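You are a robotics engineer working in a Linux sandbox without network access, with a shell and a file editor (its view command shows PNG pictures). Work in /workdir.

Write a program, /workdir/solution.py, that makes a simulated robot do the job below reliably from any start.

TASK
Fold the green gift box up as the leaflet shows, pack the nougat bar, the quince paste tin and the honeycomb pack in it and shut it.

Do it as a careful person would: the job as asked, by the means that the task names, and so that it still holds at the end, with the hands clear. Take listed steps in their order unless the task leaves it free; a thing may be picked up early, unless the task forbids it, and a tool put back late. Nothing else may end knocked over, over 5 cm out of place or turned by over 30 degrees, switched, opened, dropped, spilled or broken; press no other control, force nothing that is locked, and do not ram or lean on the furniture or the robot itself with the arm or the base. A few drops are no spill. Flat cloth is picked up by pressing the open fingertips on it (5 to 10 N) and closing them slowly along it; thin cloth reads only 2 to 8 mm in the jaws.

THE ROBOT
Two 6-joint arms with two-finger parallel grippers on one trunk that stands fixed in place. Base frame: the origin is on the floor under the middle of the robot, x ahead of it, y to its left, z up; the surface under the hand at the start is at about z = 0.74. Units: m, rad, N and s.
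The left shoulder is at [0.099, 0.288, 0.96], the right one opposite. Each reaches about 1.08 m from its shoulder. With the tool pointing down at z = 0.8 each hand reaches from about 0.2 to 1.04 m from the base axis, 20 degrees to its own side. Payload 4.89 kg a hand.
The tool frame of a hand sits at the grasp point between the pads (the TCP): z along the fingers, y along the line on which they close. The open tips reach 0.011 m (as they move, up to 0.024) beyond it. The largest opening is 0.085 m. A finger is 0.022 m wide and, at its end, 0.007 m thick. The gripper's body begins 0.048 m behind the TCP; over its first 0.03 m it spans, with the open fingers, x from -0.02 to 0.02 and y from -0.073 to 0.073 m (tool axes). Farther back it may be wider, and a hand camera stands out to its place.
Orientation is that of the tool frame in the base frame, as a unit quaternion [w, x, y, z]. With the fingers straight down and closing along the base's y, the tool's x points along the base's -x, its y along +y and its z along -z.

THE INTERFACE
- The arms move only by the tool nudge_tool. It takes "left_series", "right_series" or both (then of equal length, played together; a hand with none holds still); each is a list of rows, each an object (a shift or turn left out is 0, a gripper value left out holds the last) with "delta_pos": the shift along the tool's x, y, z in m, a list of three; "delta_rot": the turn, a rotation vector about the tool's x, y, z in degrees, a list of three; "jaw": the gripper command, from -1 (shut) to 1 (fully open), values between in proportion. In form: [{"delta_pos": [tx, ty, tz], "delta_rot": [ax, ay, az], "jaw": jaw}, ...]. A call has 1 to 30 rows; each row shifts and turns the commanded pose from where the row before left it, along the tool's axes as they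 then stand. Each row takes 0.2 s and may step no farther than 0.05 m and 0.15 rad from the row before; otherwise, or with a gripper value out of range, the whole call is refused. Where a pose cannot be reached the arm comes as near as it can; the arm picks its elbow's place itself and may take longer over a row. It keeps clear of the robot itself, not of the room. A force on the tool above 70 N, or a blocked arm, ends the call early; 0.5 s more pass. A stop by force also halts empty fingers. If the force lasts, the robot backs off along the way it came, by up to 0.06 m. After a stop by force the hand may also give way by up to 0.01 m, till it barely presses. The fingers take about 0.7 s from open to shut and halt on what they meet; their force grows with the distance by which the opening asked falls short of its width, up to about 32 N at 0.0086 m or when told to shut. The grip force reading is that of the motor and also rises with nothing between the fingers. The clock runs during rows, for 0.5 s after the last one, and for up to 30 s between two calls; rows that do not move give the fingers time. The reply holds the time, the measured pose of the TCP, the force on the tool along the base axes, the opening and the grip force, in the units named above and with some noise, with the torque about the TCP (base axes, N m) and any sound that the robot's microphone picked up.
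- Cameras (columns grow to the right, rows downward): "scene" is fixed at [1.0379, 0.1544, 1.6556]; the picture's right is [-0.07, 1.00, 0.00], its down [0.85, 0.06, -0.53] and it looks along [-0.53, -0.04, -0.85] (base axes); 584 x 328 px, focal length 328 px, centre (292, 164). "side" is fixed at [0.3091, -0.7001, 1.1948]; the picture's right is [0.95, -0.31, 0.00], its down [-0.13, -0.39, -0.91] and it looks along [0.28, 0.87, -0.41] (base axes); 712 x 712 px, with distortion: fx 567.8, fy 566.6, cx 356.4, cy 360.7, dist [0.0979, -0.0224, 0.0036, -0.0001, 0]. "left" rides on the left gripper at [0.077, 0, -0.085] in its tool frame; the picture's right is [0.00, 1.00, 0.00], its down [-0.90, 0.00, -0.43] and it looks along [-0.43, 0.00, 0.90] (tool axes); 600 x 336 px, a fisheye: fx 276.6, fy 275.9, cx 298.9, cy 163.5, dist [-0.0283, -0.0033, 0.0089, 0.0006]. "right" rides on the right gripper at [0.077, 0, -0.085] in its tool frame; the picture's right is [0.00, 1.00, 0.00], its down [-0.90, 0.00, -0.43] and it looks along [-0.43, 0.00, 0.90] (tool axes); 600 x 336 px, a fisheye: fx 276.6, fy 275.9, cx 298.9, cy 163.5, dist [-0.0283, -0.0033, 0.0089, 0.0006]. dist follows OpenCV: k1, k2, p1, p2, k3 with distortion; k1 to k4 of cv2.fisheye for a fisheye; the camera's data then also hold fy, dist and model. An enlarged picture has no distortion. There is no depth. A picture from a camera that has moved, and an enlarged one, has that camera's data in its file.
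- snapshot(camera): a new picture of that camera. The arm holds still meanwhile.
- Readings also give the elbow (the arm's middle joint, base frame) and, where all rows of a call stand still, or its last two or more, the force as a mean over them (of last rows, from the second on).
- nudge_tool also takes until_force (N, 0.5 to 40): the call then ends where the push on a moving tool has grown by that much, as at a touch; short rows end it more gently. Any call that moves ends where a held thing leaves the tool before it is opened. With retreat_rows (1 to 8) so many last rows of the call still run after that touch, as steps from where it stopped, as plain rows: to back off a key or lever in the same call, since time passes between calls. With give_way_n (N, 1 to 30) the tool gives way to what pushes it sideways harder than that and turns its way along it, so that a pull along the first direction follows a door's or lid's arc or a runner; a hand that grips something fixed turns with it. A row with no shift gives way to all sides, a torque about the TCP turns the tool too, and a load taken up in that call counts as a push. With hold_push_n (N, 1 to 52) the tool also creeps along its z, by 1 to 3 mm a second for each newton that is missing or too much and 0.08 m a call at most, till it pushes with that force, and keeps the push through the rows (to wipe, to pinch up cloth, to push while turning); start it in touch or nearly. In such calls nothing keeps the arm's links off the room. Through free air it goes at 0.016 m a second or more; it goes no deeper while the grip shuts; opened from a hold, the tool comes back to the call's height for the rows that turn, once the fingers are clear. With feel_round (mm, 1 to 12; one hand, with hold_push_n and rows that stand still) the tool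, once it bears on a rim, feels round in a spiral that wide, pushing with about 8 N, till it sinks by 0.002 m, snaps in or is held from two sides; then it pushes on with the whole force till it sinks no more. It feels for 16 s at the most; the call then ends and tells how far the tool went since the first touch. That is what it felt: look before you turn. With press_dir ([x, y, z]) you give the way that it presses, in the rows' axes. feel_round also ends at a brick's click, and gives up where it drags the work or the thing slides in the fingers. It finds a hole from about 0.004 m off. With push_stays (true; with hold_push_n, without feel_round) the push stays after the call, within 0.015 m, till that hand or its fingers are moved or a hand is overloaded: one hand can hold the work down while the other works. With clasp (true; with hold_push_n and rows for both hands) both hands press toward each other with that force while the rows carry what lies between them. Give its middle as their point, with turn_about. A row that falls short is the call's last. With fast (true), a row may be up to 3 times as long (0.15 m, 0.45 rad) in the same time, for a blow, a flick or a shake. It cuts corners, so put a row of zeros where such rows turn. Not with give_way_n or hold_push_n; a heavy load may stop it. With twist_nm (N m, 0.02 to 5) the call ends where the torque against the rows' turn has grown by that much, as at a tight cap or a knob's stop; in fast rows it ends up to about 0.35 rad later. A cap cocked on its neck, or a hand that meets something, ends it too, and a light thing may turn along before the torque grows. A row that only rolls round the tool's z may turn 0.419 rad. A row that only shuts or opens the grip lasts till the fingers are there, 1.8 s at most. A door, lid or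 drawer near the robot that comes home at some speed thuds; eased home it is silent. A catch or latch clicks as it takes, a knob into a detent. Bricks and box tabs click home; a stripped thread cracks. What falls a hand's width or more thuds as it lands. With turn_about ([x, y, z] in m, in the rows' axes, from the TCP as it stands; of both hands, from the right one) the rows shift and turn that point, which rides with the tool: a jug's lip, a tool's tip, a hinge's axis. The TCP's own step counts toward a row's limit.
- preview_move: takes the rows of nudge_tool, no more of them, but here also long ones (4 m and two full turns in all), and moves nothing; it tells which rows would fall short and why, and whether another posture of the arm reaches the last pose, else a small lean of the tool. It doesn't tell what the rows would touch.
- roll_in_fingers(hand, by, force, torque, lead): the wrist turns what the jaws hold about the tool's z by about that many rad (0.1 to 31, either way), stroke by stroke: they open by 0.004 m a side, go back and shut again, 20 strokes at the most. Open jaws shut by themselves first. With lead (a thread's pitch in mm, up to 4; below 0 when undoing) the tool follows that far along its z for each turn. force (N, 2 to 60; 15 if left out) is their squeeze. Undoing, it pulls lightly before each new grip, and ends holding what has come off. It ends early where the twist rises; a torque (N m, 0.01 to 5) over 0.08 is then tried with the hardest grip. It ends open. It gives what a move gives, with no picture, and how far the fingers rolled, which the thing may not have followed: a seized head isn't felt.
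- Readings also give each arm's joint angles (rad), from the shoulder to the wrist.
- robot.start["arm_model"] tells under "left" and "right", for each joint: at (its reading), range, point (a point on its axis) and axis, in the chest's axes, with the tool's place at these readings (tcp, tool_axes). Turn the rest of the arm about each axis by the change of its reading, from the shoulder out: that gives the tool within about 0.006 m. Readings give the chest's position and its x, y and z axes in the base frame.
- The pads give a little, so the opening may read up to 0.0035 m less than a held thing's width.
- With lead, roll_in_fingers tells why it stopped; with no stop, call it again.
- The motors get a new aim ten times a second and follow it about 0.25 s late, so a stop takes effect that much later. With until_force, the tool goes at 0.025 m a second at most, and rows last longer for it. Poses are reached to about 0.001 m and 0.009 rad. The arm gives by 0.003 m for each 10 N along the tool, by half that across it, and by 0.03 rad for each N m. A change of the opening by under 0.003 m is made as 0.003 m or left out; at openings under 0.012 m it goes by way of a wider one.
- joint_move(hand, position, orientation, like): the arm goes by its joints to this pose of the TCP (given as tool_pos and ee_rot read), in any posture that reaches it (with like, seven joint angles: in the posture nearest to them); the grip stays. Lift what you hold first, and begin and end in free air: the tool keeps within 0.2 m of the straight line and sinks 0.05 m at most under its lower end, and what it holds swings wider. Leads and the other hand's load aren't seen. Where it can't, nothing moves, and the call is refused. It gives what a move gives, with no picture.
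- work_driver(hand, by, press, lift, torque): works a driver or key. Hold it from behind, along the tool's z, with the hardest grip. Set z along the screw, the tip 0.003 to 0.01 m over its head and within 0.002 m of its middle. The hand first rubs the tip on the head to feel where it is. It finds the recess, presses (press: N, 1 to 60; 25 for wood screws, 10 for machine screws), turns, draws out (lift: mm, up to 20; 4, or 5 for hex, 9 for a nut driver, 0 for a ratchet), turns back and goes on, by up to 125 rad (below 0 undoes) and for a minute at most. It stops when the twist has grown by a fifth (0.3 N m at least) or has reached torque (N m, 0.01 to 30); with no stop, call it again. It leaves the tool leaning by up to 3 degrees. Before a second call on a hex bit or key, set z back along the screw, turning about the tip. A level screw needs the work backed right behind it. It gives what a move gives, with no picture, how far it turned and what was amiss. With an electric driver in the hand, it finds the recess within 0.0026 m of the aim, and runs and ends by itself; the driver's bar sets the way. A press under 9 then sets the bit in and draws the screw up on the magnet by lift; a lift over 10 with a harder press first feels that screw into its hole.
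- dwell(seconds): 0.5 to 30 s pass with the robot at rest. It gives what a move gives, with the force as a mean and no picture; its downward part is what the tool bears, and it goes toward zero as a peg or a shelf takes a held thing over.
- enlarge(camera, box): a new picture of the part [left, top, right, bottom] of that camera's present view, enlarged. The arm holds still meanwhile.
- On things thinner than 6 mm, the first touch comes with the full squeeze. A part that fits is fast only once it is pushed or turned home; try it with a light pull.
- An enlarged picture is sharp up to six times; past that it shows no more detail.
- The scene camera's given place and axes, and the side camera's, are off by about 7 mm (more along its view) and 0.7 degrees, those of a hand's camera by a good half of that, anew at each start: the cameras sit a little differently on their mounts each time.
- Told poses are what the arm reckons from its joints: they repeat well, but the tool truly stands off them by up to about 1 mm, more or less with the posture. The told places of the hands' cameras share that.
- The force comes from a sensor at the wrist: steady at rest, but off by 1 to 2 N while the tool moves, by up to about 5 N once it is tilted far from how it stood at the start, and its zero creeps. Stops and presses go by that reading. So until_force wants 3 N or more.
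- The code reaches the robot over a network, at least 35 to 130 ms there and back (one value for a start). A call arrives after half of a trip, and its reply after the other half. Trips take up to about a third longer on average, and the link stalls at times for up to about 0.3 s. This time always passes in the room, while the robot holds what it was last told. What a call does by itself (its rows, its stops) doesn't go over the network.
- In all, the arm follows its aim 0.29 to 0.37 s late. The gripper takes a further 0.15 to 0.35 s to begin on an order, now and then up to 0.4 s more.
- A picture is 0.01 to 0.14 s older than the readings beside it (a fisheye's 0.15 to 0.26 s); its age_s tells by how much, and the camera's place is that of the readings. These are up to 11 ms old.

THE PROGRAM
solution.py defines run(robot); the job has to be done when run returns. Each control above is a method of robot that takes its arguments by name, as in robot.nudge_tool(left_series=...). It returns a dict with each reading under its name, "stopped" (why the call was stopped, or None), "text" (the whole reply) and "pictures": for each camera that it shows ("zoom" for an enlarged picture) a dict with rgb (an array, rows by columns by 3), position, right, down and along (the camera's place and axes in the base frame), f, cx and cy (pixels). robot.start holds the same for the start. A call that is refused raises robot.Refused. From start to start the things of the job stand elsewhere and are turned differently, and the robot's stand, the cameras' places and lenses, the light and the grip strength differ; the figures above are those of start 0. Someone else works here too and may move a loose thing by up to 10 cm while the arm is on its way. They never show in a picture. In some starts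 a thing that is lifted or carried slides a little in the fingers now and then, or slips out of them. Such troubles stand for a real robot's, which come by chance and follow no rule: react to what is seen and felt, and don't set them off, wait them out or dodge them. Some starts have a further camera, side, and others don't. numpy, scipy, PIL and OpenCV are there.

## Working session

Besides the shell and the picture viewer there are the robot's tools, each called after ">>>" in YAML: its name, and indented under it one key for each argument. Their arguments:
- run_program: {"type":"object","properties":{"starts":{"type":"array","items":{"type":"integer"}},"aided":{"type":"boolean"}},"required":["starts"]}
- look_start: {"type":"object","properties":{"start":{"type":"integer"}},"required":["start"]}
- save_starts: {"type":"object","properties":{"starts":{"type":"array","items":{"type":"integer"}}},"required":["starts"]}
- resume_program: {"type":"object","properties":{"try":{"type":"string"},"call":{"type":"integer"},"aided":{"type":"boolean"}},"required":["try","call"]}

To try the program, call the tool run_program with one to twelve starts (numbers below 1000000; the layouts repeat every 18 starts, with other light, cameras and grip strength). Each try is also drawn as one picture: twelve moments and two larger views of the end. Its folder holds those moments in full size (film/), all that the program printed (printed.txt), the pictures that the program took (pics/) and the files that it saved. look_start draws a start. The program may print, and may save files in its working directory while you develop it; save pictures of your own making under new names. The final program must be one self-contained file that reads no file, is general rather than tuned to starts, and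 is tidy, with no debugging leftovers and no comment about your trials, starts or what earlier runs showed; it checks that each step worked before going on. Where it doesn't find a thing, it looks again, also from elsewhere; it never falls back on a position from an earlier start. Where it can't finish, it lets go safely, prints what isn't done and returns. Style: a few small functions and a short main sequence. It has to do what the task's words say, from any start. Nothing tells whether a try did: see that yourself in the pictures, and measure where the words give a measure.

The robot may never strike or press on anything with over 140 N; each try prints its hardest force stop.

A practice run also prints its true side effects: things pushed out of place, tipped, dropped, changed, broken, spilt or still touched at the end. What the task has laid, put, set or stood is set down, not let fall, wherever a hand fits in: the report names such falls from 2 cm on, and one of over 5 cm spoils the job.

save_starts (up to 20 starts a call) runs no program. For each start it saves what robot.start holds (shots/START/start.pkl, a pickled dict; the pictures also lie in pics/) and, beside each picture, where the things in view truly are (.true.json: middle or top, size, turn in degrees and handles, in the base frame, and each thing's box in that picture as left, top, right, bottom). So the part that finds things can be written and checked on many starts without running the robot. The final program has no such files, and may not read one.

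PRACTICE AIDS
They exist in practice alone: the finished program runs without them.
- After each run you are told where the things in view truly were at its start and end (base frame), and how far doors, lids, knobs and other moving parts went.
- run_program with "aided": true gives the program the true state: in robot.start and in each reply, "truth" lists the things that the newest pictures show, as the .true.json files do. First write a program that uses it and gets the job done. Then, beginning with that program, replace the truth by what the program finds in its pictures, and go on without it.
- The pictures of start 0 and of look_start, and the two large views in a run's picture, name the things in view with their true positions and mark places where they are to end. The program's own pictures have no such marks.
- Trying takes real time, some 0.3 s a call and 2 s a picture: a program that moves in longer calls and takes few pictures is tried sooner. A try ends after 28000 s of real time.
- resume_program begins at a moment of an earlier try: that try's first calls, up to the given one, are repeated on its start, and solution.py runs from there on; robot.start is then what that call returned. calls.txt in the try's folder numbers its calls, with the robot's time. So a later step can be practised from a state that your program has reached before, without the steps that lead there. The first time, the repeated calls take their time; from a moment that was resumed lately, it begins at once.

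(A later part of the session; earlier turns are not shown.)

>>> run_program:
  starts: [123,124,125,146,147,149,171,191,212,234,258,283]

```text
start 123: the program ran to its end; ended at 501 s after 269 calls; force stops 0; side effects: none; picture: runs/020_start123/film.png
truly, at the start (base frame, m): green gift box middle [0.657, -0.016, 0.741], turned -96.0 degrees; nougat bar middle [0.561, -0.32, 0.749], turned -175.0 degrees; green gift box inside top [0.661, -0.016, 0.743], turned -96.0 degrees; quince paste tin middle [0.556, 0.386, 0.749], turned 123.0 degrees; honeycomb pack middle [0.702, 0.372, 0.749], turned -176.0 degrees; green gift box right front ear middle [0.545, -0.139, 0.741], turned to -0.0 degrees (shut 90.0, open 0.0); green gift box right inner wall middle [0.633, -0.227, 0.741], turned to 0.0 degrees (shut 90.0, open 0.0); green gift box right wall top middle [0.637, -0.192, 0.741], turned to 0.0 degrees (shut 90.0, open 0.0); green gift box right outer wall middle [0.641, -0.156, 0.741], turned to 0.0 degrees (shut 90.0, open 0.0); green gift box front wall middle [0.559, -0.005, 0.741], turned to 0.0 degrees (shut 90.0, open 0.0); green gift box right back ear middle [0.739, -0.161, 0.741], turned to 0.0 degrees (shut 90.0, open 0.0); green gift box left inner wall middle [0.68, 0.195, 0.741], turned to 0.0 degrees (shut 90.0, open 0.0); green gift box left wall top middle [0.676, 0.16, 0.741], turned to 0.0 degrees (shut 90.0, open 0.0); green gift box left outer wall middle [0.672, 0.124, 0.741], turned to 0.0 degrees (shut 90.0, open 0.0); green gift box back wall middle [0.755, -0.027, 0.741], turned to -0.0 degrees (shut 90.0, open 0.0); green gift box left front ear middle [0.575, 0.129, 0.741], turned to -0.0 degrees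 (shut 90.0, open 0.0)
truly, at the end (base frame, m): green gift box middle [0.619, 0.001, 0.741], turned -89.0 degrees; nougat bar middle [0.614, -0.002, 0.752], turned -90.0 degrees; green gift box inside top [0.623, 0.001, 0.743], turned -89.0 degrees; quince paste tin middle [0.616, 0.001, 0.77], turned 90.0 degrees; honeycomb pack middle [0.616, 0.002, 0.788], turned 91.0 degrees; green gift box left wall top middle [0.618, 0.106, 0.807], turned to 79.8 degrees (shut 90.0, open 0.0); green gift box right wall top middle [0.62, -0.104, 0.807], turned to 83.2 degrees (shut 90.0, open 0.0); green gift box left front ear middle [0.581, 0.106, 0.773], turned to 89.6 degrees (shut 90.0, open 0.0); green gift box right front ear middle [0.583, -0.104, 0.773], turned to 89.6 degrees (shut 90.0, open 0.0); green gift box left lid wing middle [0.617, 0.099, 0.781], turned to 89.0 degrees (shut 90.0, open 0.0); green gift box right lid wing middle [0.619, -0.096, 0.781], turned to 89.0 degrees (shut 90.0, open 0.0); green gift box left outer wall middle [0.618, 0.11, 0.774], turned to 89.7 degrees (shut 90.0, open 0.0); green gift box right outer wall middle [0.62, -0.107, 0.774], turned to 89.6 degrees (shut 90.0, open 0.0); green gift box left inner wall middle [0.618, 0.103, 0.776], turned to 99.5 degrees (shut 90.0, open 0.0); green gift box right inner wall middle [0.62, -0.1, 0.775], turned to 96.1 degrees (shut 90.0, open 0.0); green gift box left back ear middle [0.654, 0.107, 0.772], turned to 89.6 degrees (shut 90.0, open 0.0)
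truly, parts that move: green gift box right front ear turns from 90 (shut) to 0 (open) degrees: -0 at the start, -67.7 to 153.9 on the way, 89.6 at the end; green gift box right inner wall turns from 90 (shut) to 0 (open) degrees: 0 at the start, 0 to 130.2 on the way, 96.1 at the end; green gift box right wall top turns from 90 (shut) to 0 (open) degrees: 0 at the start, -0.7 to 84.7 on the way, 83.2 at the end; green gift box right outer wall turns from 90 (shut) to 0 (open) degrees: 0 at the start, 0 to 90.5 on the way, 89.6 at the end; green gift box front wall turns from 90 (shut) to 0 (open) degrees: 0 at the start, 0 to 157.9 on the way, 89.2 at the end; green gift box right back ear turns from 90 (shut) to 0 (open) degrees: 0 at the start, -45.1 to 149 on the way, 89.6 at the end; green gift box left inner wall turns from 90 (shut) to 0 (open) degrees: 0 at the start, 0 to 130 on the way, 99.5 at the end; green gift box left wall top turns from 90 (shut) to 0 (open) degrees: 0 at the start, 0 to 82.9 on the way, 79.8 at the end
The box is folded, packed and shut.

start 124: the program ran to its end; ended at 515 s after 281 calls; force stops 0; side effects: none; picture: runs/020_start124/film.png
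truly, at the start (base frame, m): green gift box middle [0.595, 0.123, 0.741], turned -123.0 degrees; nougat bar middle [0.544, -0.252, 0.749], turned 16.0 degrees; green gift box inside top [0.599, 0.121, 0.743], turned -123.0 degrees; quince paste tin middle [0.483, 0.355, 0.749], turned -170.0 degrees; honeycomb pack middle [0.626, 0.388, 0.749], turned -54.0 degrees; green gift box left front ear middle [0.586, 0.289, 0.741], turned to -0.0 degrees (shut 90.0, open 0.0); green gift box right back ear middle [0.604, -0.043, 0.741], turned to 0.0 degrees (shut 90.0, open 0.0); green gift box right lid wing middle [0.696, -0.086, 0.741], turned to 0.0 degrees (shut 90.0, open 0.0); green gift box left inner wall middle [0.71, 0.301, 0.741], turned to 0.0 degrees (shut 90.0, open 0.0); green gift box left wall top middle [0.691, 0.272, 0.741], turned to 0.0 degrees (shut 90.0, open 0.0); green gift box left outer wall middle [0.672, 0.242, 0.741], turned to 0.0 degrees (shut 90.0, open 0.0); green gift box right wall top middle [0.499, -0.026, 0.741], turned to 0.0 degrees (shut 90.0, open 0.0); green gift box right inner wall middle [0.48, -0.055, 0.741], turned to 0.0 degrees (shut 90.0, open 0.0); green gift box right outer wall middle [0.519, 0.005, 0.741], turned to 0.0 degrees (shut 90.0, open 0.0); green gift box lid middle [0.76, 0.017, 0.741], turned to -0.0 degrees (shut 90.0, open 0.0); green gift box back wall middle [0.679, 0.069, 0.741], turned to -0.0 degrees (shut 90.0, open 0.0)
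truly, at the end (base frame, m): green gift box middle [0.621, -0.001, 0.741], turned -88.0 degrees; nougat bar middle [0.616, -0.003, 0.752], turned 92.0 degrees; green gift box inside top [0.625, -0.001, 0.743], turned -88.0 degrees; quince paste tin middle [0.617, 0.001, 0.77], turned 92.0 degrees; honeycomb pack middle [0.618, 0.002, 0.788], turned -88.0 degrees; green gift box left wall top middle [0.617, 0.104, 0.807], turned to 79.1 degrees (shut 90.0, open 0.0); green gift box right wall top middle [0.624, -0.106, 0.807], turned to 86.5 degrees (shut 90.0, open 0.0); green gift box right front ear middle [0.588, -0.107, 0.773], turned to 89.6 degrees (shut 90.0, open 0.0); green gift box left front ear middle [0.58, 0.103, 0.773], turned to 89.6 degrees (shut 90.0, open 0.0); green gift box right lid wing middle [0.624, -0.098, 0.781], turned to 89.0 degrees (shut 90.0, open 0.0); green gift box left lid wing middle [0.617, 0.097, 0.781], turned to 88.8 degrees (shut 90.0, open 0.0); green gift box right outer wall middle [0.625, -0.109, 0.774], turned to 89.6 degrees (shut 90.0, open 0.0); green gift box left outer wall middle [0.617, 0.108, 0.774], turned to 89.7 degrees (shut 90.0, open 0.0); green gift box left inner wall middle [0.618, 0.101, 0.776], turned to 100.4 degrees (shut 90.0, open 0.0); green gift box right inner wall middle [0.624, -0.102, 0.775], turned to 92.9 degrees (shut 90.0, open 0.0); green gift box right back ear middle [0.66, -0.105, 0.772], turned to 89.6 degrees (shut 90.0, open 0.0)
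truly, parts that move: green gift box left front ear turns from 90 (shut) to 0 (open) degrees: -0 at the start, -68 to 152.3 on the way, 89.6 at the end; green gift box right back ear turns from 90 (shut) to 0 (open) degrees: 0 at the start, -47.6 to 150.1 on the way, 89.6 at the end; green gift box right lid wing turns from 90 (shut) to 0 (open) degrees: 0 at the start, 0 to 95 on the way, 89 at the end; green gift box left inner wall turns from 90 (shut) to 0 (open) degrees: 0 at the start, 0 to 131.9 on the way, 100.4 at the end; green gift box left wall top turns from 90 (shut) to 0 (open) degrees: 0 at the start, 0 to 82 on the way, 79.1 at the end; green gift box left outer wall turns from 90 (shut) to 0 (open) degrees: 0 at the start, 0 to 90.5 on the way, 89.7 at the end; green gift box right wall top turns from 90 (shut) to 0 (open) degrees: 0 at the start, 0 to 87.7 on the way, 86.5 at the end; green gift box right inner wall turns from 90 (shut) to 0 (open) degrees: 0 at the start, 0 to 133.2 on the way, 92.9 at the end
The box is folded, packed and shut.

start 125: the program ran to its end; ended at 582 s after 327 calls; force stops 0; side effects: none; picture: runs/020_start125/film.png
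truly, at the start (base frame, m): green gift box middle [0.573, 0.044, 0.741], turned -146.0 degrees; nougat bar middle [0.584, -0.34, 0.749], turned 121.0 degrees; green gift box inside top [0.575, 0.04, 0.743], turned -146.0 degrees; quince paste tin middle [0.505, 0.417, 0.749], turned -150.0 degrees; honeycomb pack middle [0.766, 0.37, 0.749], turned 21.0 degrees; green gift box right back ear middle [0.515, -0.113, 0.741], turned to 0.0 degrees (shut 90.0, open 0.0); green gift box right lid wing middle [0.582, -0.188, 0.741], turned to 0.0 degrees (shut 90.0, open 0.0); green gift box back wall middle [0.628, -0.039, 0.741], turned to -0.0 degrees (shut 90.0, open 0.0); green gift box right outer wall middle [0.456, -0.035, 0.741], turned to -0.0 degrees (shut 90.0, open 0.0); green gift box lid middle [0.682, -0.12, 0.741], turned to 0.0 degrees (shut 90.0, open 0.0); green gift box right wall top middle [0.426, -0.055, 0.741], turned to 0.0 degrees (shut 90.0, open 0.0); green gift box right inner wall middle [0.396, -0.074, 0.741], turned to 0.0 degrees (shut 90.0, open 0.0); green gift box tuck flap middle [0.734, -0.198, 0.741], turned to -0.0 degrees (shut 90.0, open 0.0); green gift box right front ear middle [0.406, 0.05, 0.741], turned to -0.0 degrees (shut 90.0, open 0.0); green gift box front wall middle [0.518, 0.126, 0.741], turned to 0.0 degrees (shut 90.0, open 0.0); green gift box left back ear middle [0.739, 0.037, 0.741], turned to 0.0 degrees (shut 90.0, open 0.0)
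truly, at the end (base frame, m): green gift box middle [0.618, 0.002, 0.741], turned -89.0 degrees; nougat bar middle [0.614, -0.001, 0.752], turned -89.0 degrees; green gift box inside top [0.622, 0.002, 0.743], turned -89.0 degrees; quince paste tin middle [0.613, 0.003, 0.77], turned 92.0 degrees; honeycomb pack middle [0.614, 0.004, 0.788], turned -88.0 degrees; green gift box right wall top middle [0.621, -0.104, 0.807], turned to 83.3 degrees (shut 90.0, open 0.0); green gift box left wall top middle [0.616, 0.107, 0.807], turned to 86.3 degrees (shut 90.0, open 0.0); green gift box right front ear middle [0.584, -0.104, 0.773], turned to 89.6 degrees (shut 90.0, open 0.0); green gift box right lid wing middle [0.62, -0.096, 0.781], turned to 89.0 degrees (shut 90.0, open 0.0); green gift box left front ear middle [0.579, 0.106, 0.773], turned to 89.6 degrees (shut 90.0, open 0.0); green gift box left lid wing middle [0.615, 0.099, 0.781], turned to 89.0 degrees (shut 90.0, open 0.0); green gift box right outer wall middle [0.621, -0.107, 0.774], turned to 89.6 degrees (shut 90.0, open 0.0); green gift box right inner wall middle [0.621, -0.1, 0.775], turned to 96.0 degrees (shut 90.0, open 0.0); green gift box left outer wall middle [0.616, 0.11, 0.774], turned to 89.6 degrees (shut 90.0, open 0.0); green gift box left inner wall middle [0.616, 0.103, 0.775], turned to 93.0 degrees (shut 90.0, open 0.0); green gift box right back ear middle [0.657, -0.103, 0.772], turned to 89.6 degrees (shut 90.0, open 0.0)
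truly, parts that move: green gift box right back ear turns from 90 (shut) to 0 (open) degrees: 0 at the start, -51.3 to 151.4 on the way, 89.6 at the end; green gift box right lid wing turns from 90 (shut) to 0 (open) degrees: 0 at the start, 0 to 95.3 on the way, 89 at the end; green gift box back wall turns from 90 (shut) to 0 (open) degrees: -0 at the start, -0 to 154.5 on the way, 91.2 at the end; green gift box right outer wall turns from 90 (shut) to 0 (open) degrees: -0 at the start, -0 to 90.5 on the way, 89.6 at the end; green gift box lid turns from 90 (shut) to 0 (open) degrees: 0 at the start, -5.4 to 89.5 on the way, 89.5 at the end; green gift box right wall top turns from 90 (shut) to 0 (open) degrees: 0 at the start, -0.7 to 84.7 on the way, 83.3 at the end; green gift box right inner wall turns from 90 (shut) to 0 (open) degrees: 0 at the start, 0 to 135.1 on the way, 96 at the end; green gift box tuck flap turns from 90 (shut) to 0 (open) degrees: -0 at the start, -0 to 110.1 on the way, 90.2 at the end
The box is folded, packed and shut.

start 146: the program ran to its end; ended at 554 s after 313 calls; force stops 0; side effects: none; picture: runs/020_start146/film.png
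truly, at the start (base frame, m): green gift box middle [0.668, -0.049, 0.741], turned 153.0 degrees; nougat bar middle [0.569, -0.426, 0.749], turned 158.0 degrees; green gift box inside top [0.667, -0.052, 0.743], turned 153.0 degrees; quince paste tin middle [0.474, 0.272, 0.749], turned 16.0 degrees; honeycomb pack middle [0.668, 0.401, 0.749], turned -34.0 degrees; green gift box left lid wing middle [0.687, -0.28, 0.741], turned to 0.0 degrees (shut 90.0, open 0.0); green gift box left back ear middle [0.745, -0.197, 0.741], turned to 0.0 degrees (shut 90.0, open 0.0); green gift box lid middle [0.58, -0.224, 0.741], turned to 0.0 degrees (shut 90.0, open 0.0); green gift box tuck flap middle [0.537, -0.308, 0.741], turned to -0.0 degrees (shut 90.0, open 0.0); green gift box back wall middle [0.624, -0.137, 0.741], turned to -0.0 degrees (shut 90.0, open 0.0); green gift box left outer wall middle [0.794, -0.112, 0.741], turned to 0.0 degrees (shut 90.0, open 0.0); green gift box left wall top middle [0.826, -0.128, 0.741], turned to 0.0 degrees (shut 90.0, open 0.0); green gift box left inner wall middle [0.858, -0.144, 0.741], turned to 0.0 degrees (shut 90.0, open 0.0); green gift box right front ear middle [0.592, 0.099, 0.741], turned to -0.0 degrees (shut 90.0, open 0.0); green gift box right inner wall middle [0.479, 0.047, 0.741], turned to 0.0 degrees (shut 90.0, open 0.0); green gift box right wall top middle [0.51, 0.031, 0.741], turned to 0.0 degrees (shut 90.0, open 0.0)
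truly, at the end (base frame, m): green gift box middle [0.619, 0.001, 0.741], turned -90.0 degrees; nougat bar middle [0.614, -0.001, 0.752], turned -90.0 degrees; green gift box inside top [0.623, 0.001, 0.743], turned -90.0 degrees; quince paste tin middle [0.615, 0.002, 0.77], turned -90.0 degrees; honeycomb pack middle [0.616, 0.003, 0.788], turned -90.0 degrees; green gift box right wall top middle [0.619, -0.104, 0.807], turned to 87.8 degrees (shut 90.0, open 0.0); green gift box left wall top middle [0.618, 0.106, 0.807], turned to 82.0 degrees (shut 90.0, open 0.0); green gift box right front ear middle [0.582, -0.104, 0.773], turned to 89.6 degrees (shut 90.0, open 0.0); green gift box right lid wing middle [0.618, -0.096, 0.782], turned to 89.0 degrees (shut 90.0, open 0.0); green gift box left front ear middle [0.581, 0.106, 0.773], turned to 89.6 degrees (shut 90.0, open 0.0); green gift box left lid wing middle [0.617, 0.099, 0.782], turned to 89.0 degrees (shut 90.0, open 0.0); green gift box right outer wall middle [0.619, -0.107, 0.774], turned to 89.6 degrees (shut 90.0, open 0.0); green gift box left outer wall middle [0.618, 0.11, 0.774], turned to 89.6 degrees (shut 90.0, open 0.0); green gift box left inner wall middle [0.618, 0.103, 0.775], turned to 97.3 degrees (shut 90.0, open 0.0); green gift box right inner wall middle [0.619, -0.1, 0.775], turned to 91.5 degrees (shut 90.0, open 0.0); green gift box right back ear middle [0.655, -0.104, 0.772], turned to 89.6 degrees (shut 90.0, open 0.0)
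truly, parts that move: green gift box left lid wing turns from 90 (shut) to 0 (open) degrees: 0 at the start, -0.3 to 96.1 on the way, 89 at the end; green gift box left back ear turns from 90 (shut) to 0 (open) degrees: 0 at the start, -47.8 to 151.3 on the way, 89.6 at the end; green gift box lid turns from 90 (shut) to 0 (open) degrees: 0 at the start, -5.4 to 89 on the way, 89 at the end; green gift box tuck flap turns from 90 (shut) to 0 (open) degrees: -0 at the start, -0 to 109.9 on the way, 90.6 at the end; green gift box back wall turns from 90 (shut) to 0 (open) degrees: -0 at the start, -0 to 153.6 on the way, 91.2 at the end; green gift box left outer wall turns from 90 (shut) to 0 (open) degrees: 0 at the start, 0 to 90.5 on the way, 89.6 at the end; green gift box left wall top turns from 90 (shut) to 0 (open) degrees: 0 at the start, 0 to 84.8 on the way, 82 at the end; green gift box left inner wall turns from 90 (shut) to 0 (open) degrees: 0 at the start, 0 to 133.7 on the way, 97.3 at the end
The box is folded, packed and shut.

start 147: the program ran to its end; ended at 524 s after 282 calls; force stops 0; side effects: none; picture: runs/020_start147/film.png
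truly, at the start (base frame, m): green gift box middle [0.648, -0.067, 0.741], turned -97.0 degrees; nougat bar middle [0.653, -0.518, 0.749], turned -166.0 degrees; green gift box inside top [0.652, -0.068, 0.743], turned -97.0 degrees; quince paste tin middle [0.545, 0.288, 0.749], turned 118.0 degrees; honeycomb pack middle [0.744, 0.23, 0.749], turned 116.0 degrees; green gift box right inner wall middle [0.623, -0.278, 0.741], turned to 0.0 degrees (shut 90.0, open 0.0); green gift box right wall top middle [0.627, -0.243, 0.741], turned to 0.0 degrees (shut 90.0, open 0.0); green gift box right front ear middle [0.535, -0.189, 0.741], turned to -0.0 degrees (shut 90.0, open 0.0); green gift box right outer wall middle [0.631, -0.207, 0.741], turned to 0.0 degrees (shut 90.0, open 0.0); green gift box right back ear middle [0.729, -0.213, 0.741], turned to 0.0 degrees (shut 90.0, open 0.0); green gift box front wall middle [0.55, -0.055, 0.741], turned to 0.0 degrees (shut 90.0, open 0.0); green gift box left inner wall middle [0.674, 0.143, 0.741], turned to 0.0 degrees (shut 90.0, open 0.0); green gift box left wall top middle [0.67, 0.108, 0.741], turned to 0.0 degrees (shut 90.0, open 0.0); green gift box left front ear middle [0.568, 0.078, 0.741], turned to -0.0 degrees (shut 90.0, open 0.0); green gift box back wall middle [0.747, -0.079, 0.741], turned to -0.0 degrees (shut 90.0, open 0.0); green gift box right lid wing middle [0.83, -0.212, 0.741], turned to 0.0 degrees (shut 90.0, open 0.0)
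truly, at the end (base frame, m): green gift box middle [0.619, -0.002, 0.741], turned -89.0 degrees; nougat bar middle [0.614, -0.004, 0.752], turned -89.0 degrees; green gift box inside top [0.623, -0.002, 0.743], turned -89.0 degrees; quince paste tin middle [0.615, -0.001, 0.77], turned 91.0 degrees; honeycomb pack middle [0.616, 0.0, 0.788], turned 91.0 degrees; green gift box right wall top middle [0.621, -0.107, 0.806], turned to 93.0 degrees (shut 90.0, open 0.0); green gift box left wall top middle [0.618, 0.104, 0.807], turned to 83.2 degrees (shut 90.0, open 0.0); green gift box right front ear middle [0.584, -0.107, 0.773], turned to 89.6 degrees (shut 90.0, open 0.0); green gift box left front ear middle [0.581, 0.103, 0.773], turned to 89.6 degrees (shut 90.0, open 0.0); green gift box right lid wing middle [0.62, -0.099, 0.78], turned to 88.3 degrees (shut 90.0, open 0.0); green gift box left lid wing middle [0.617, 0.096, 0.78], turned to 89.1 degrees (shut 90.0, open 0.0); green gift box right outer wall middle [0.621, -0.11, 0.774], turned to 89.6 degrees (shut 90.0, open 0.0); green gift box left outer wall middle [0.618, 0.107, 0.774], turned to 89.6 degrees (shut 90.0, open 0.0); green gift box right inner wall middle [0.621, -0.103, 0.774], turned to 87.0 degrees (shut 90.0, open 0.0); green gift box left inner wall middle [0.618, 0.1, 0.775], turned to 96.1 degrees (shut 90.0, open 0.0); green gift box right back ear middle [0.657, -0.106, 0.772], turned to 89.6 degrees (shut 90.0, open 0.0)
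truly, parts that move: green gift box right inner wall turns from 90 (shut) to 0 (open) degrees: 0 at the start, 0 to 132 on the way, 87 at the end; green gift box right wall top turns from 90 (shut) to 0 (open) degrees: 0 at the start, 0 to 94.9 on the way, 93 at the end; green gift box right front ear turns from 90 (shut) to 0 (open) degrees: -0 at the start, -68 to 153.7 on the way, 89.6 at the end; green gift box right outer wall turns from 90 (shut) to 0 (open) degrees: 0 at the start, 0 to 90.5 on the way, 89.6 at the end; green gift box right back ear turns from 90 (shut) to 0 (open) degrees: 0 at the start, -46.9 to 150.1 on the way, 89.6 at the end; green gift box front wall turns from 90 (shut) to 0 (open) degrees: 0 at the start, 0 to 158 on the way, 89.2 at the end; green gift box left inner wall turns from 90 (shut) to 0 (open) degrees: 0 at the start, -0.2 to 133.5 on the way, 96.1 at the end; green gift box left wall top turns from 90 (shut) to 0 (open) degrees: 0 at the start, -0.4 to 86.1 on the way, 83.2 at the end
The box is folded, packed and shut.

start 149: the program ran to its end; ended at 561 s after 297 calls; force stops 0; side effects: none; picture: runs/020_start149/film.png
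truly, at the start (base frame, m): green gift box middle [0.571, -0.029, 0.741], turned -144.0 degrees; nougat bar middle [0.657, -0.437, 0.749], turned 35.0 degrees; green gift box inside top [0.573, -0.033, 0.743], turned -144.0 degrees; quince paste tin middle [0.531, 0.194, 0.749], turned -77.0 degrees; honeycomb pack middle [0.659, 0.296, 0.749], turned 4.0 degrees; green gift box right lid wing middle [0.59, -0.261, 0.741], turned to 0.0 degrees (shut 90.0, open 0.0); green gift box tuck flap middle [0.743, -0.263, 0.741], turned to -0.0 degrees (shut 90.0, open 0.0); green gift box lid middle [0.687, -0.188, 0.741], turned to 0.0 degrees (shut 90.0, open 0.0); green gift box left front ear middle [0.622, 0.129, 0.741], turned to -0.0 degrees (shut 90.0, open 0.0); green gift box right back ear middle [0.52, -0.188, 0.741], turned to 0.0 degrees (shut 90.0, open 0.0); green gift box back wall middle [0.63, -0.109, 0.741], turned to -0.0 degrees (shut 90.0, open 0.0); green gift box left wall top middle [0.714, 0.075, 0.741], turned to 0.0 degrees (shut 90.0, open 0.0); green gift box left inner wall middle [0.742, 0.096, 0.741], turned to 0.0 degrees (shut 90.0, open 0.0); green gift box left outer wall middle [0.685, 0.054, 0.741], turned to 0.0 degrees (shut 90.0, open 0.0); green gift box left lid wing middle [0.786, -0.117, 0.741], turned to 0.0 degrees (shut 90.0, open 0.0); green gift box front wall middle [0.513, 0.05, 0.741], turned to 0.0 degrees (shut 90.0, open 0.0)
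truly, at the end (base frame, m): green gift box middle [0.618, 0.002, 0.741], turned -88.0 degrees; nougat bar middle [0.614, -0.002, 0.752], turned 92.0 degrees; green gift box inside top [0.622, 0.002, 0.743], turned -88.0 degrees; quince paste tin middle [0.615, 0.006, 0.77], turned -88.0 degrees; honeycomb pack middle [0.615, 0.005, 0.788], turned -88.0 degrees; green gift box left wall top middle [0.614, 0.107, 0.807], turned to 79.1 degrees (shut 90.0, open 0.0); green gift box right wall top middle [0.622, -0.103, 0.806], turned to 93.2 degrees (shut 90.0, open 0.0); green gift box right front ear middle [0.585, -0.104, 0.773], turned to 89.6 degrees (shut 90.0, open 0.0); green gift box left front ear middle [0.577, 0.106, 0.773], turned to 89.6 degrees (shut 90.0, open 0.0); green gift box right lid wing middle [0.621, -0.096, 0.78], turned to 88.0 degrees (shut 90.0, open 0.0); green gift box left lid wing middle [0.614, 0.1, 0.78], turned to 88.5 degrees (shut 90.0, open 0.0); green gift box left outer wall middle [0.614, 0.111, 0.774], turned to 89.7 degrees (shut 90.0, open 0.0); green gift box right outer wall middle [0.622, -0.106, 0.774], turned to 89.6 degrees (shut 90.0, open 0.0); green gift box left inner wall middle [0.614, 0.104, 0.776], turned to 100.7 degrees (shut 90.0, open 0.0); green gift box right inner wall middle [0.622, -0.1, 0.774], turned to 87.2 degrees (shut 90.0, open 0.0); green gift box left back ear middle [0.65, 0.109, 0.772], turned to 89.6 degrees (shut 90.0, open 0.0)
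truly, parts that move: green gift box right lid wing turns from 90 (shut) to 0 (open) degrees: 0 at the start, -0.3 to 94.7 on the way, 88 at the end; green gift box tuck flap turns from 90 (shut) to 0 (open) degrees: -0 at the start, -0 to 110.4 on the way, 88.9 at the end; green gift box lid turns from 90 (shut) to 0 (open) degrees: 0 at the start, -5.6 to 90.7 on the way, 90.7 at the end; green gift box left front ear turns from 90 (shut) to 0 (open) degrees: -0 at the start, -71 to 152 on the way, 89.6 at the end; green gift box right back ear turns from 90 (shut) to 0 (open) degrees: 0 at the start, -50.7 to 151.6 on the way, 89.6 at the end; green gift box back wall turns from 90 (shut) to 0 (open) degrees: -0 at the start, -0 to 154.4 on the way, 91.2 at the end; green gift box left wall top turns from 90 (shut) to 0 (open) degrees: 0 at the start, -0.6 to 81.7 on the way, 79.1 at the end; green gift box left inner wall turns from 90 (shut) to 0 (open) degrees: 0 at the start, 0 to 131.6 on the way, 100.7 at the end
The box is folded, packed and shut.

start 171: the program ran to its end; ended at 524 s after 279 calls; force stops 0; side effects: none; picture: runs/020_start171/film.png
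truly, at the start (base frame, m): green gift box middle [0.625, -0.091, 0.741], turned -33.0 degrees; nougat bar middle [0.717, -0.463, 0.749], turned -13.0 degrees; green gift box inside top [0.628, -0.087, 0.743], turned -33.0 degrees; quince paste tin middle [0.524, 0.248, 0.749], turned -151.0 degrees; honeycomb pack middle [0.581, 0.414, 0.749], turned -56.0 degrees; green gift box right front ear middle [0.686, -0.246, 0.741], turned to -0.0 degrees (shut 90.0, open 0.0); green gift box left lid wing middle [0.63, 0.141, 0.741], turned to 0.0 degrees (shut 90.0, open 0.0); green gift box tuck flap middle [0.782, 0.153, 0.741], turned to -0.0 degrees (shut 90.0, open 0.0); green gift box front wall middle [0.572, -0.174, 0.741], turned to 0.0 degrees (shut 90.0, open 0.0); green gift box lid middle [0.732, 0.074, 0.741], turned to 0.0 degrees (shut 90.0, open 0.0); green gift box right outer wall middle [0.744, -0.167, 0.741], turned to 0.0 degrees (shut 90.0, open 0.0); green gift box right wall top middle [0.774, -0.186, 0.741], turned to 0.0 degrees (shut 90.0, open 0.0); green gift box right inner wall middle [0.804, -0.206, 0.741], turned to 0.0 degrees (shut 90.0, open 0.0); green gift box left back ear middle [0.565, 0.064, 0.741], turned to 0.0 degrees (shut 90.0, open 0.0); green gift box back wall middle [0.679, -0.007, 0.741], turned to -0.0 degrees (shut 90.0, open 0.0); green gift box right back ear middle [0.792, -0.082, 0.741], turned to 0.0 degrees (shut 90.0, open 0.0)
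truly, at the end (base frame, m): green gift box middle [0.617, -0.001, 0.741], turned -87.0 degrees; nougat bar middle [0.612, -0.003, 0.752], turned 92.0 degrees; green gift box inside top [0.621, -0.001, 0.743], turned -87.0 degrees; quince paste tin middle [0.613, 0.001, 0.77], turned 93.0 degrees; honeycomb pack middle [0.614, 0.001, 0.788], turned -87.0 degrees; green gift box left wall top middle [0.612, 0.104, 0.807], turned to 84.5 degrees (shut 90.0, open 0.0); green gift box right wall top middle [0.622, -0.106, 0.806], turned to 91.4 degrees (shut 90.0, open 0.0); green gift box right front ear middle [0.585, -0.108, 0.773], turned to 89.6 degrees (shut 90.0, open 0.0); green gift box left front ear middle [0.575, 0.102, 0.773], turned to 89.6 degrees (shut 90.0, open 0.0); green gift box right lid wing middle [0.621, -0.099, 0.781], turned to 88.6 degrees (shut 90.0, open 0.0); green gift box left lid wing middle [0.612, 0.096, 0.781], turned to 89.0 degrees (shut 90.0, open 0.0); green gift box right outer wall middle [0.622, -0.11, 0.774], turned to 89.6 degrees (shut 90.0, open 0.0); green gift box left outer wall middle [0.612, 0.107, 0.774], turned to 89.6 degrees (shut 90.0, open 0.0); green gift box left inner wall middle [0.613, 0.1, 0.775], turned to 94.9 degrees (shut 90.0, open 0.0); green gift box right inner wall middle [0.622, -0.103, 0.774], turned to 88.4 degrees (shut 90.0, open 0.0); green gift box left back ear middle [0.648, 0.105, 0.772], turned to 89.6 degrees (shut 90.0, open 0.0)
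truly, parts that move: green gift box right front ear turns from 90 (shut) to 0 (open) degrees: -0 at the start, -68.2 to 153.2 on the way, 89.6 at the end; green gift box left lid wing turns from 90 (shut) to 0 (open) degrees: 0 at the start, 0 to 95.7 on the way, 89 at the end; green gift box tuck flap turns from 90 (shut) to 0 (open) degrees: -0 at the start, -0 to 110.7 on the way, 90 at the end; green gift box front wall turns from 90 (shut) to 0 (open) degrees: 0 at the start, 0 to 158.1 on the way, 89.2 at the end; green gift box lid turns from 90 (shut) to 0 (open) degrees: 0 at the start, -5.2 to 89.7 on the way, 89.7 at the end; green gift box right outer wall turns from 90 (shut) to 0 (open) degrees: 0 at the start, 0 to 90.5 on the way, 89.6 at the end; green gift box right wall top turns from 90 (shut) to 0 (open) degrees: 0 at the start, -0.8 to 92.6 on the way, 91.4 at the end; green gift box right inner wall turns from 90 (shut) to 0 (open) degrees: 0 at the start, 0 to 130.6 on the way, 88.4 at the end
The box is folded, packed and shut.

start 191: the program ran to its end; ended at 507 s after 253 calls; force stops 0; side effects: none; picture: runs/020_start191/film.png
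truly, at the start (base frame, m): green gift box middle [0.626, -0.046, 0.741], turned -93.0 degrees; nougat bar middle [0.827, -0.458, 0.749], turned 80.0 degrees; green gift box inside top [0.63, -0.046, 0.743], turned -93.0 degrees; quince paste tin middle [0.624, 0.261, 0.749], turned -112.0 degrees; honeycomb pack middle [0.767, 0.214, 0.749], turned -3.0 degrees; green gift box right front ear middle [0.522, -0.176, 0.741], turned to -0.0 degrees (shut 90.0, open 0.0); green gift box right outer wall middle [0.619, -0.187, 0.741], turned to 0.0 degrees (shut 90.0, open 0.0); green gift box right wall top middle [0.618, -0.223, 0.741], turned to 0.0 degrees (shut 90.0, open 0.0); green gift box right inner wall middle [0.616, -0.258, 0.741], turned to 0.0 degrees (shut 90.0, open 0.0); green gift box front wall middle [0.528, -0.041, 0.741], turned to 0.0 degrees (shut 90.0, open 0.0); green gift box right back ear middle [0.717, -0.185, 0.741], turned to 0.0 degrees (shut 90.0, open 0.0); green gift box left inner wall middle [0.636, 0.166, 0.741], turned to 0.0 degrees (shut 90.0, open 0.0); green gift box left wall top middle [0.635, 0.131, 0.741], turned to 0.0 degrees (shut 90.0, open 0.0); green gift box left outer wall middle [0.633, 0.095, 0.741], turned to 0.0 degrees (shut 90.0, open 0.0); green gift box left front ear middle [0.535, 0.093, 0.741], turned to -0.0 degrees (shut 90.0, open 0.0); green gift box back wall middle [0.725, -0.051, 0.741], turned to -0.0 degrees (shut 90.0, open 0.0)
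truly, at the end (base frame, m): green gift box middle [0.607, -0.008, 0.741], turned -89.0 degrees; nougat bar middle [0.601, -0.011, 0.752], turned 92.0 degrees; green gift box inside top [0.611, -0.008, 0.743], turned -89.0 degrees; quince paste tin middle [0.604, -0.009, 0.77], turned 92.0 degrees; honeycomb pack middle [0.604, -0.008, 0.788], turned -88.0 degrees; green gift box right wall top middle [0.61, -0.114, 0.807], turned to 82.0 degrees (shut 90.0, open 0.0); green gift box left wall top middle [0.605, 0.097, 0.807], turned to 87.4 degrees (shut 90.0, open 0.0); green gift box right front ear middle [0.573, -0.114, 0.773], turned to 89.6 degrees (shut 90.0, open 0.0); green gift box left front ear middle [0.568, 0.096, 0.773], turned to 89.6 degrees (shut 90.0, open 0.0); green gift box right lid wing middle [0.609, -0.106, 0.781], turned to 89.1 degrees (shut 90.0, open 0.0); green gift box left lid wing middle [0.604, 0.089, 0.781], turned to 89.0 degrees (shut 90.0, open 0.0); green gift box right outer wall middle [0.61, -0.117, 0.774], turned to 89.6 degrees (shut 90.0, open 0.0); green gift box left outer wall middle [0.604, 0.1, 0.774], turned to 89.6 degrees (shut 90.0, open 0.0); green gift box right inner wall middle [0.61, -0.11, 0.775], turned to 97.3 degrees (shut 90.0, open 0.0); green gift box left inner wall middle [0.605, 0.093, 0.775], turned to 92.0 degrees (shut 90.0, open 0.0); green gift box right back ear middle [0.646, -0.113, 0.772], turned to 89.6 degrees (shut 90.0, open 0.0)
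truly, parts that move: green gift box right front ear turns from 90 (shut) to 0 (open) degrees: -0 at the start, -67.4 to 152.5 on the way, 89.6 at the end; green gift box right outer wall turns from 90 (shut) to 0 (open) degrees: 0 at the start, 0 to 90.5 on the way, 89.6 at the end; green gift box right wall top turns from 90 (shut) to 0 (open) degrees: 0 at the start, -0.4 to 83.3 on the way, 82 at the end; green gift box right inner wall turns from 90 (shut) to 0 (open) degrees: 0 at the start, 0 to 132.3 on the way, 97.3 at the end; green gift box front wall turns from 90 (shut) to 0 (open) degrees: 0 at the start, 0 to 157.8 on the way, 89.2 at the end; green gift box right back ear turns from 90 (shut) to 0 (open) degrees: 0 at the start, -46 to 150.3 on the way, 89.6 at the end; green gift box left inner wall turns from 90 (shut) to 0 (open) degrees: 0 at the start, 0 to 132.9 on the way, 92 at the end; green gift box left wall top turns from 90 (shut) to 0 (open) degrees: 0 at the start, -0.4 to 88.8 on the way, 87.4 at the end
The box is folded, packed and shut.

start 212: the program ran to its end; ended at 503 s after 259 calls; force stops 0; side effects: none; picture: runs/020_start212/film.png
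truly, at the start (base frame, m): green gift box middle [0.674, 0.151, 0.741], turned -61.0 degrees; nougat bar middle [0.855, -0.246, 0.749], turned 42.0 degrees; green gift box inside top [0.678, 0.153, 0.743], turned -61.0 degrees; quince paste tin middle [0.643, 0.565, 0.749], turned 91.0 degrees; honeycomb pack middle [0.8, 0.513, 0.749], turned -162.0 degrees; green gift box right front ear middle [0.655, -0.014, 0.741], turned to -0.0 degrees (shut 90.0, open 0.0); green gift box front wall middle [0.588, 0.103, 0.741], turned to 0.0 degrees (shut 90.0, open 0.0); green gift box right outer wall middle [0.744, 0.028, 0.741], turned to 0.0 degrees (shut 90.0, open 0.0); green gift box right wall top middle [0.761, -0.003, 0.741], turned to 0.0 degrees (shut 90.0, open 0.0); green gift box right inner wall middle [0.778, -0.034, 0.741], turned to 0.0 degrees (shut 90.0, open 0.0); green gift box left inner wall middle [0.57, 0.336, 0.741], turned to 0.0 degrees (shut 90.0, open 0.0); green gift box left wall top middle [0.587, 0.305, 0.741], turned to 0.0 degrees (shut 90.0, open 0.0); green gift box left front ear middle [0.523, 0.221, 0.741], turned to -0.0 degrees (shut 90.0, open 0.0); green gift box left outer wall middle [0.605, 0.274, 0.741], turned to 0.0 degrees (shut 90.0, open 0.0); green gift box right back ear middle [0.826, 0.082, 0.741], turned to 0.0 degrees (shut 90.0, open 0.0); green gift box left back ear middle [0.693, 0.317, 0.741], turned to 0.0 degrees (shut 90.0, open 0.0)
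truly, at the end (base frame, m): green gift box middle [0.611, -0.003, 0.741], turned -88.0 degrees; nougat bar middle [0.607, -0.005, 0.752], turned 93.0 degrees; green gift box inside top [0.615, -0.002, 0.743], turned -88.0 degrees; quince paste tin middle [0.607, -0.001, 0.77], turned 92.0 degrees; honeycomb pack middle [0.608, -0.002, 0.788], turned 92.0 degrees; green gift box left wall top middle [0.606, 0.103, 0.807], turned to 83.4 degrees (shut 90.0, open 0.0); green gift box right wall top middle [0.615, -0.108, 0.807], turned to 88.8 degrees (shut 90.0, open 0.0); green gift box left front ear middle [0.569, 0.101, 0.773], turned to 89.6 degrees (shut 90.0, open 0.0); green gift box left lid wing middle [0.605, 0.095, 0.782], turned to 89.0 degrees (shut 90.0, open 0.0); green gift box right front ear middle [0.578, -0.109, 0.773], turned to 89.6 degrees (shut 90.0, open 0.0); green gift box right lid wing middle [0.614, -0.1, 0.782], turned to 89.0 degrees (shut 90.0, open 0.0); green gift box left outer wall middle [0.606, 0.106, 0.774], turned to 89.6 degrees (shut 90.0, open 0.0); green gift box right outer wall middle [0.615, -0.111, 0.774], turned to 89.6 degrees (shut 90.0, open 0.0); green gift box left inner wall middle [0.606, 0.099, 0.775], turned to 95.9 degrees (shut 90.0, open 0.0); green gift box right inner wall middle [0.615, -0.104, 0.775], turned to 90.5 degrees (shut 90.0, open 0.0); green gift box left back ear middle [0.642, 0.104, 0.772], turned to 89.6 degrees (shut 90.0, open 0.0)
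truly, parts that move: green gift box right front ear turns from 90 (shut) to 0 (open) degrees: -0 at the start, -66.8 to 152.1 on the way, 89.6 at the end; green gift box front wall turns from 90 (shut) to 0 (open) degrees: 0 at the start, 0 to 157.7 on the way, 89.2 at the end; green gift box right outer wall turns from 90 (shut) to 0 (open) degrees: 0 at the start, 0 to 90.5 on the way, 89.6 at the end; green gift box right wall top turns from 90 (shut) to 0 (open) degrees: 0 at the start, -0.4 to 90 on the way, 88.8 at the end; green gift box right inner wall turns from 90 (shut) to 0 (open) degrees: 0 at the start, 0 to 132.2 on the way, 90.5 at the end; green gift box left inner wall turns from 90 (shut) to 0 (open) degrees: 0 at the start, 0 to 133.2 on the way, 95.9 at the end; green gift box left wall top turns from 90 (shut) to 0 (open) degrees: 0 at the start, -0.7 to 84.6 on the way, 83.4 at the end; green gift box left front ear turns from 90 (shut) to 0 (open) degrees: -0 at the start, -66.8 to 153.9 on the way, 89.6 at the end
The box is folded, packed and shut.

start 234: the program ran to its end; ended at 555 s after 305 calls; force stops 0; side effects: none; picture: runs/020_start234/film.png
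truly, at the start (base frame, m): green gift box middle [0.45, 0.082, 0.741], turned -84.0 degrees; nougat bar middle [0.539, -0.22, 0.749], turned 166.0 degrees; green gift box inside top [0.454, 0.083, 0.743], turned -84.0 degrees; quince paste tin middle [0.46, 0.486, 0.749], turned -146.0 degrees; honeycomb pack middle [0.398, 0.383, 0.749], turned -177.0 degrees; green gift box right back ear middle [0.561, -0.042, 0.741], turned to 0.0 degrees (shut 90.0, open 0.0); green gift box right outer wall middle [0.465, -0.058, 0.741], turned to 0.0 degrees (shut 90.0, open 0.0); green gift box right wall top middle [0.468, -0.094, 0.741], turned to 0.0 degrees (shut 90.0, open 0.0); green gift box right inner wall middle [0.472, -0.129, 0.741], turned to 0.0 degrees (shut 90.0, open 0.0); green gift box right lid wing middle [0.66, -0.018, 0.741], turned to 0.0 degrees (shut 90.0, open 0.0); green gift box back wall middle [0.549, 0.092, 0.741], turned to -0.0 degrees (shut 90.0, open 0.0); green gift box lid middle [0.646, 0.102, 0.741], turned to -0.0 degrees (shut 90.0, open 0.0); green gift box right front ear middle [0.367, -0.062, 0.741], turned to -0.0 degrees (shut 90.0, open 0.0); green gift box left inner wall middle [0.429, 0.293, 0.741], turned to 0.0 degrees (shut 90.0, open 0.0); green gift box front wall middle [0.352, 0.072, 0.741], turned to 0.0 degrees (shut 90.0, open 0.0); green gift box tuck flap middle [0.739, 0.112, 0.741], turned to -0.0 degrees (shut 90.0, open 0.0)
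truly, at the end (base frame, m): green gift box middle [0.618, 0.001, 0.741], turned -89.0 degrees; nougat bar middle [0.613, -0.002, 0.752], turned -89.0 degrees; green gift box inside top [0.622, 0.001, 0.743], turned -89.0 degrees; quince paste tin middle [0.615, 0.001, 0.77], turned 91.0 degrees; honeycomb pack middle [0.615, 0.003, 0.788], turned 91.0 degrees; green gift box left wall top middle [0.616, 0.106, 0.806], turned to 92.0 degrees (shut 90.0, open 0.0); green gift box right wall top middle [0.619, -0.105, 0.807], turned to 82.1 degrees (shut 90.0, open 0.0); green gift box left front ear middle [0.579, 0.105, 0.773], turned to 89.6 degrees (shut 90.0, open 0.0); green gift box right front ear middle [0.582, -0.105, 0.773], turned to 89.6 degrees (shut 90.0, open 0.0); green gift box left lid wing middle [0.616, 0.098, 0.781], turned to 89.0 degrees (shut 90.0, open 0.0); green gift box right lid wing middle [0.618, -0.097, 0.781], turned to 89.1 degrees (shut 90.0, open 0.0); green gift box left outer wall middle [0.616, 0.109, 0.774], turned to 89.6 degrees (shut 90.0, open 0.0); green gift box right outer wall middle [0.619, -0.108, 0.774], turned to 89.6 degrees (shut 90.0, open 0.0); green gift box right inner wall middle [0.619, -0.101, 0.775], turned to 97.2 degrees (shut 90.0, open 0.0); green gift box left inner wall middle [0.616, 0.102, 0.774], turned to 87.4 degrees (shut 90.0, open 0.0); green gift box left back ear middle [0.652, 0.106, 0.772], turned to 89.6 degrees (shut 90.0, open 0.0)
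truly, parts that move: green gift box right back ear turns from 90 (shut) to 0 (open) degrees: 0 at the start, -47.2 to 150.6 on the way, 89.6 at the end; green gift box right outer wall turns from 90 (shut) to 0 (open) degrees: 0 at the start, 0 to 90.5 on the way, 89.6 at the end; green gift box right wall top turns from 90 (shut) to 0 (open) degrees: 0 at the start, -0.3 to 83.6 on the way, 82.1 at the end; green gift box right inner wall turns from 90 (shut) to 0 (open) degrees: 0 at the start, 0 to 133.1 on the way, 97.2 at the end; green gift box right lid wing turns from 90 (shut) to 0 (open) degrees: 0 at the start, 0 to 96.7 on the way, 89.1 at the end; green gift box back wall turns from 90 (shut) to 0 (open) degrees: -0 at the start, -0 to 153.4 on the way, 91.2 at the end; green gift box lid turns from 90 (shut) to 0 (open) degrees: -0 at the start, -5.3 to 90 on the way, 90 at the end; green gift box right front ear turns from 90 (shut) to 0 (open) degrees: -0 at the start, -68.3 to 153.3 on the way, 89.6 at the end
The box is folded, packed and shut.

start 258: the program ran to its end; ended at 500 s after 269 calls; force stops 0; side effects: none; picture: runs/020_start258/film.png
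truly, at the start (base frame, m): green gift box middle [0.728, 0.005, 0.741], turned -137.0 degrees; nougat bar middle [0.728, -0.385, 0.749], turned 92.0 degrees; green gift box inside top [0.73, 0.002, 0.743], turned -137.0 degrees; quince paste tin middle [0.648, 0.363, 0.749], turned 123.0 degrees; honeycomb pack middle [0.759, 0.329, 0.749], turned 2.0 degrees; green gift box right inner wall middle [0.572, -0.14, 0.741], turned to 0.0 degrees (shut 90.0, open 0.0); green gift box right wall top middle [0.598, -0.116, 0.741], turned to 0.0 degrees (shut 90.0, open 0.0); green gift box right outer wall middle [0.624, -0.091, 0.741], turned to 0.0 degrees (shut 90.0, open 0.0); green gift box right front ear middle [0.562, -0.016, 0.741], turned to -0.0 degrees (shut 90.0, open 0.0); green gift box left front ear middle [0.76, 0.168, 0.741], turned to -0.0 degrees (shut 90.0, open 0.0); green gift box right back ear middle [0.695, -0.159, 0.741], turned to 0.0 degrees (shut 90.0, open 0.0); green gift box front wall middle [0.661, 0.077, 0.741], turned to 0.0 degrees (shut 90.0, open 0.0); green gift box left wall top middle [0.857, 0.125, 0.741], turned to 0.0 degrees (shut 90.0, open 0.0); green gift box left inner wall middle [0.883, 0.149, 0.741], turned to 0.0 degrees (shut 90.0, open 0.0); green gift box left outer wall middle [0.831, 0.101, 0.741], turned to 0.0 degrees (shut 90.0, open 0.0); green gift box right lid wing middle [0.773, -0.223, 0.741], turned to 0.0 degrees (shut 90.0, open 0.0)
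truly, at the end (base frame, m): green gift box middle [0.656, -0.002, 0.741], turned -91.0 degrees; nougat bar middle [0.65, -0.003, 0.752], turned -91.0 degrees; green gift box inside top [0.66, -0.002, 0.743], turned -91.0 degrees; quince paste tin middle [0.652, -0.002, 0.77], turned 90.0 degrees; honeycomb pack middle [0.652, 0.0, 0.788], turned -91.0 degrees; green gift box left wall top middle [0.657, 0.103, 0.807], turned to 83.8 degrees (shut 90.0, open 0.0); green gift box right wall top middle [0.654, -0.107, 0.807], turned to 87.9 degrees (shut 90.0, open 0.0); green gift box left front ear middle [0.62, 0.103, 0.773], turned to 89.6 degrees (shut 90.0, open 0.0); green gift box right lid wing middle [0.653, -0.1, 0.782], turned to 89.0 degrees (shut 90.0, open 0.0); green gift box left lid wing middle [0.656, 0.095, 0.782], turned to 89.0 degrees (shut 90.0, open 0.0); green gift box right front ear middle [0.617, -0.107, 0.773], turned to 89.6 degrees (shut 90.0, open 0.0); green gift box left outer wall middle [0.657, 0.106, 0.774], turned to 89.6 degrees (shut 90.0, open 0.0); green gift box right outer wall middle [0.654, -0.111, 0.774], turned to 89.6 degrees (shut 90.0, open 0.0); green gift box left inner wall middle [0.657, 0.099, 0.775], turned to 95.5 degrees (shut 90.0, open 0.0); green gift box right inner wall middle [0.654, -0.104, 0.775], turned to 91.5 degrees (shut 90.0, open 0.0); green gift box right back ear middle [0.69, -0.108, 0.772], turned to 89.6 degrees (shut 90.0, open 0.0)
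truly, parts that move: green gift box right inner wall turns from 90 (shut) to 0 (open) degrees: 0 at the start, 0 to 130.4 on the way, 91.5 at the end; green gift box right wall top turns from 90 (shut) to 0 (open) degrees: 0 at the start, -0.9 to 89.2 on the way, 87.9 at the end; green gift box right outer wall turns from 90 (shut) to 0 (open) degrees: 0 at the start, 0 to 90.5 on the way, 89.6 at the end; green gift box right front ear turns from 90 (shut) to 0 (open) degrees: -0 at the start, -61.3 to 153.2 on the way, 89.6 at the end; green gift box left front ear turns from 90 (shut) to 0 (open) degrees: -0 at the start, -61.3 to 153.5 on the way, 89.6 at the end; green gift box right back ear turns from 90 (shut) to 0 (open) degrees: 0 at the start, -39.2 to 150.8 on the way, 89.6 at the end; green gift box front wall turns from 90 (shut) to 0 (open) degrees: 0 at the start, 0 to 155.9 on the way, 89.2 at the end; green gift box left wall top turns from 90 (shut) to 0 (open) degrees: 0 at the start, 0 to 85.1 on the way, 83.8 at the end
The box is folded, packed and shut.

start 283: the program ran to its end; ended at 554 s after 309 calls; force stops 0; side effects: none; picture: runs/020_start283/film.png
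truly, at the start (base frame, m): green gift box middle [0.743, 0.037, 0.741], turned 157.0 degrees; nougat bar middle [0.826, -0.435, 0.749], turned -61.0 degrees; green gift box inside top [0.741, 0.033, 0.743], turned 157.0 degrees; quince paste tin middle [0.644, 0.366, 0.749], turned -72.0 degrees; honeycomb pack middle [0.797, 0.449, 0.749], turned -10.0 degrees; green gift box tuck flap middle [0.629, -0.23, 0.741], turned to -0.0 degrees (shut 90.0, open 0.0); green gift box lid middle [0.666, -0.144, 0.741], turned to 0.0 degrees (shut 90.0, open 0.0); green gift box left lid wing middle [0.777, -0.193, 0.741], turned to 0.0 degrees (shut 90.0, open 0.0); green gift box right lid wing middle [0.554, -0.098, 0.741], turned to 0.0 degrees (shut 90.0, open 0.0); green gift box back wall middle [0.704, -0.054, 0.741], turned to -0.0 degrees (shut 90.0, open 0.0); green gift box left back ear middle [0.829, -0.106, 0.741], turned to 0.0 degrees (shut 90.0, open 0.0); green gift box right front ear middle [0.657, 0.18, 0.741], turned to -0.0 degrees (shut 90.0, open 0.0); green gift box right inner wall middle [0.548, 0.12, 0.741], turned to -0.0 degrees (shut 90.0, open 0.0); green gift box right back ear middle [0.58, 0.0, 0.741], turned to 0.0 degrees (shut 90.0, open 0.0); green gift box right wall top middle [0.58, 0.106, 0.741], turned to -0.0 degrees (shut 90.0, open 0.0); green gift box right outer wall middle [0.613, 0.092, 0.741], turned to -0.0 degrees (shut 90.0, open 0.0)
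truly, at the end (base frame, m): green gift box middle [0.655, -0.004, 0.741], turned -88.0 degrees; nougat bar middle [0.649, -0.006, 0.752], turned 92.0 degrees; green gift box inside top [0.659, -0.004, 0.743], turned -88.0 degrees; quince paste tin middle [0.652, -0.006, 0.77], turned -88.0 degrees; honeycomb pack middle [0.652, -0.004, 0.788], turned -89.0 degrees; green gift box left wall top middle [0.652, 0.101, 0.807], turned to 86.4 degrees (shut 90.0, open 0.0); green gift box right wall top middle [0.658, -0.109, 0.806], turned to 91.9 degrees (shut 90.0, open 0.0); green gift box left front ear middle [0.615, 0.1, 0.773], turned to 89.6 degrees (shut 90.0, open 0.0); green gift box right front ear middle [0.622, -0.11, 0.773], turned to 89.6 degrees (shut 90.0, open 0.0); green gift box left lid wing middle [0.651, 0.094, 0.781], turned to 89.1 degrees (shut 90.0, open 0.0); green gift box right lid wing middle [0.658, -0.101, 0.781], turned to 88.6 degrees (shut 90.0, open 0.0); green gift box left outer wall middle [0.652, 0.105, 0.774], turned to 89.6 degrees (shut 90.0, open 0.0); green gift box right outer wall middle [0.659, -0.112, 0.774], turned to 89.6 degrees (shut 90.0, open 0.0); green gift box left inner wall middle [0.652, 0.098, 0.775], turned to 93.0 degrees (shut 90.0, open 0.0); green gift box right inner wall middle [0.658, -0.105, 0.774], turned to 87.9 degrees (shut 90.0, open 0.0); green gift box left back ear middle [0.688, 0.103, 0.772], turned to 89.6 degrees (shut 90.0, open 0.0)
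truly, parts that move: green gift box tuck flap turns from 90 (shut) to 0 (open) degrees: -0 at the start, -0 to 110.1 on the way, 89.5 at the end; green gift box lid turns from 90 (shut) to 0 (open) degrees: 0 at the start, -4.6 to 90.2 on the way, 90.2 at the end; green gift box left lid wing turns from 90 (shut) to 0 (open) degrees: 0 at the start, 0 to 95.9 on the way, 89.1 at the end; green gift box right lid wing turns from 90 (shut) to 0 (open) degrees: 0 at the start, 0 to 96.5 on the way, 88.6 at the end; green gift box back wall turns from 90 (shut) to 0 (open) degrees: -0 at the start, -0 to 152.4 on the way, 91.2 at the end; green gift box left back ear turns from 90 (shut) to 0 (open) degrees: 0 at the start, -43.1 to 150.5 on the way, 89.6 at the end; green gift box right front ear turns from 90 (shut) to 0 (open) degrees: -0 at the start, -61.7 to 153.5 on the way, 89.6 at the end; green gift box right inner wall turns from 90 (shut) to 0 (open) degrees: -0 at the start, -0 to 130.4 on the way, 87.9 at the end
The box is folded, packed and shut.
```

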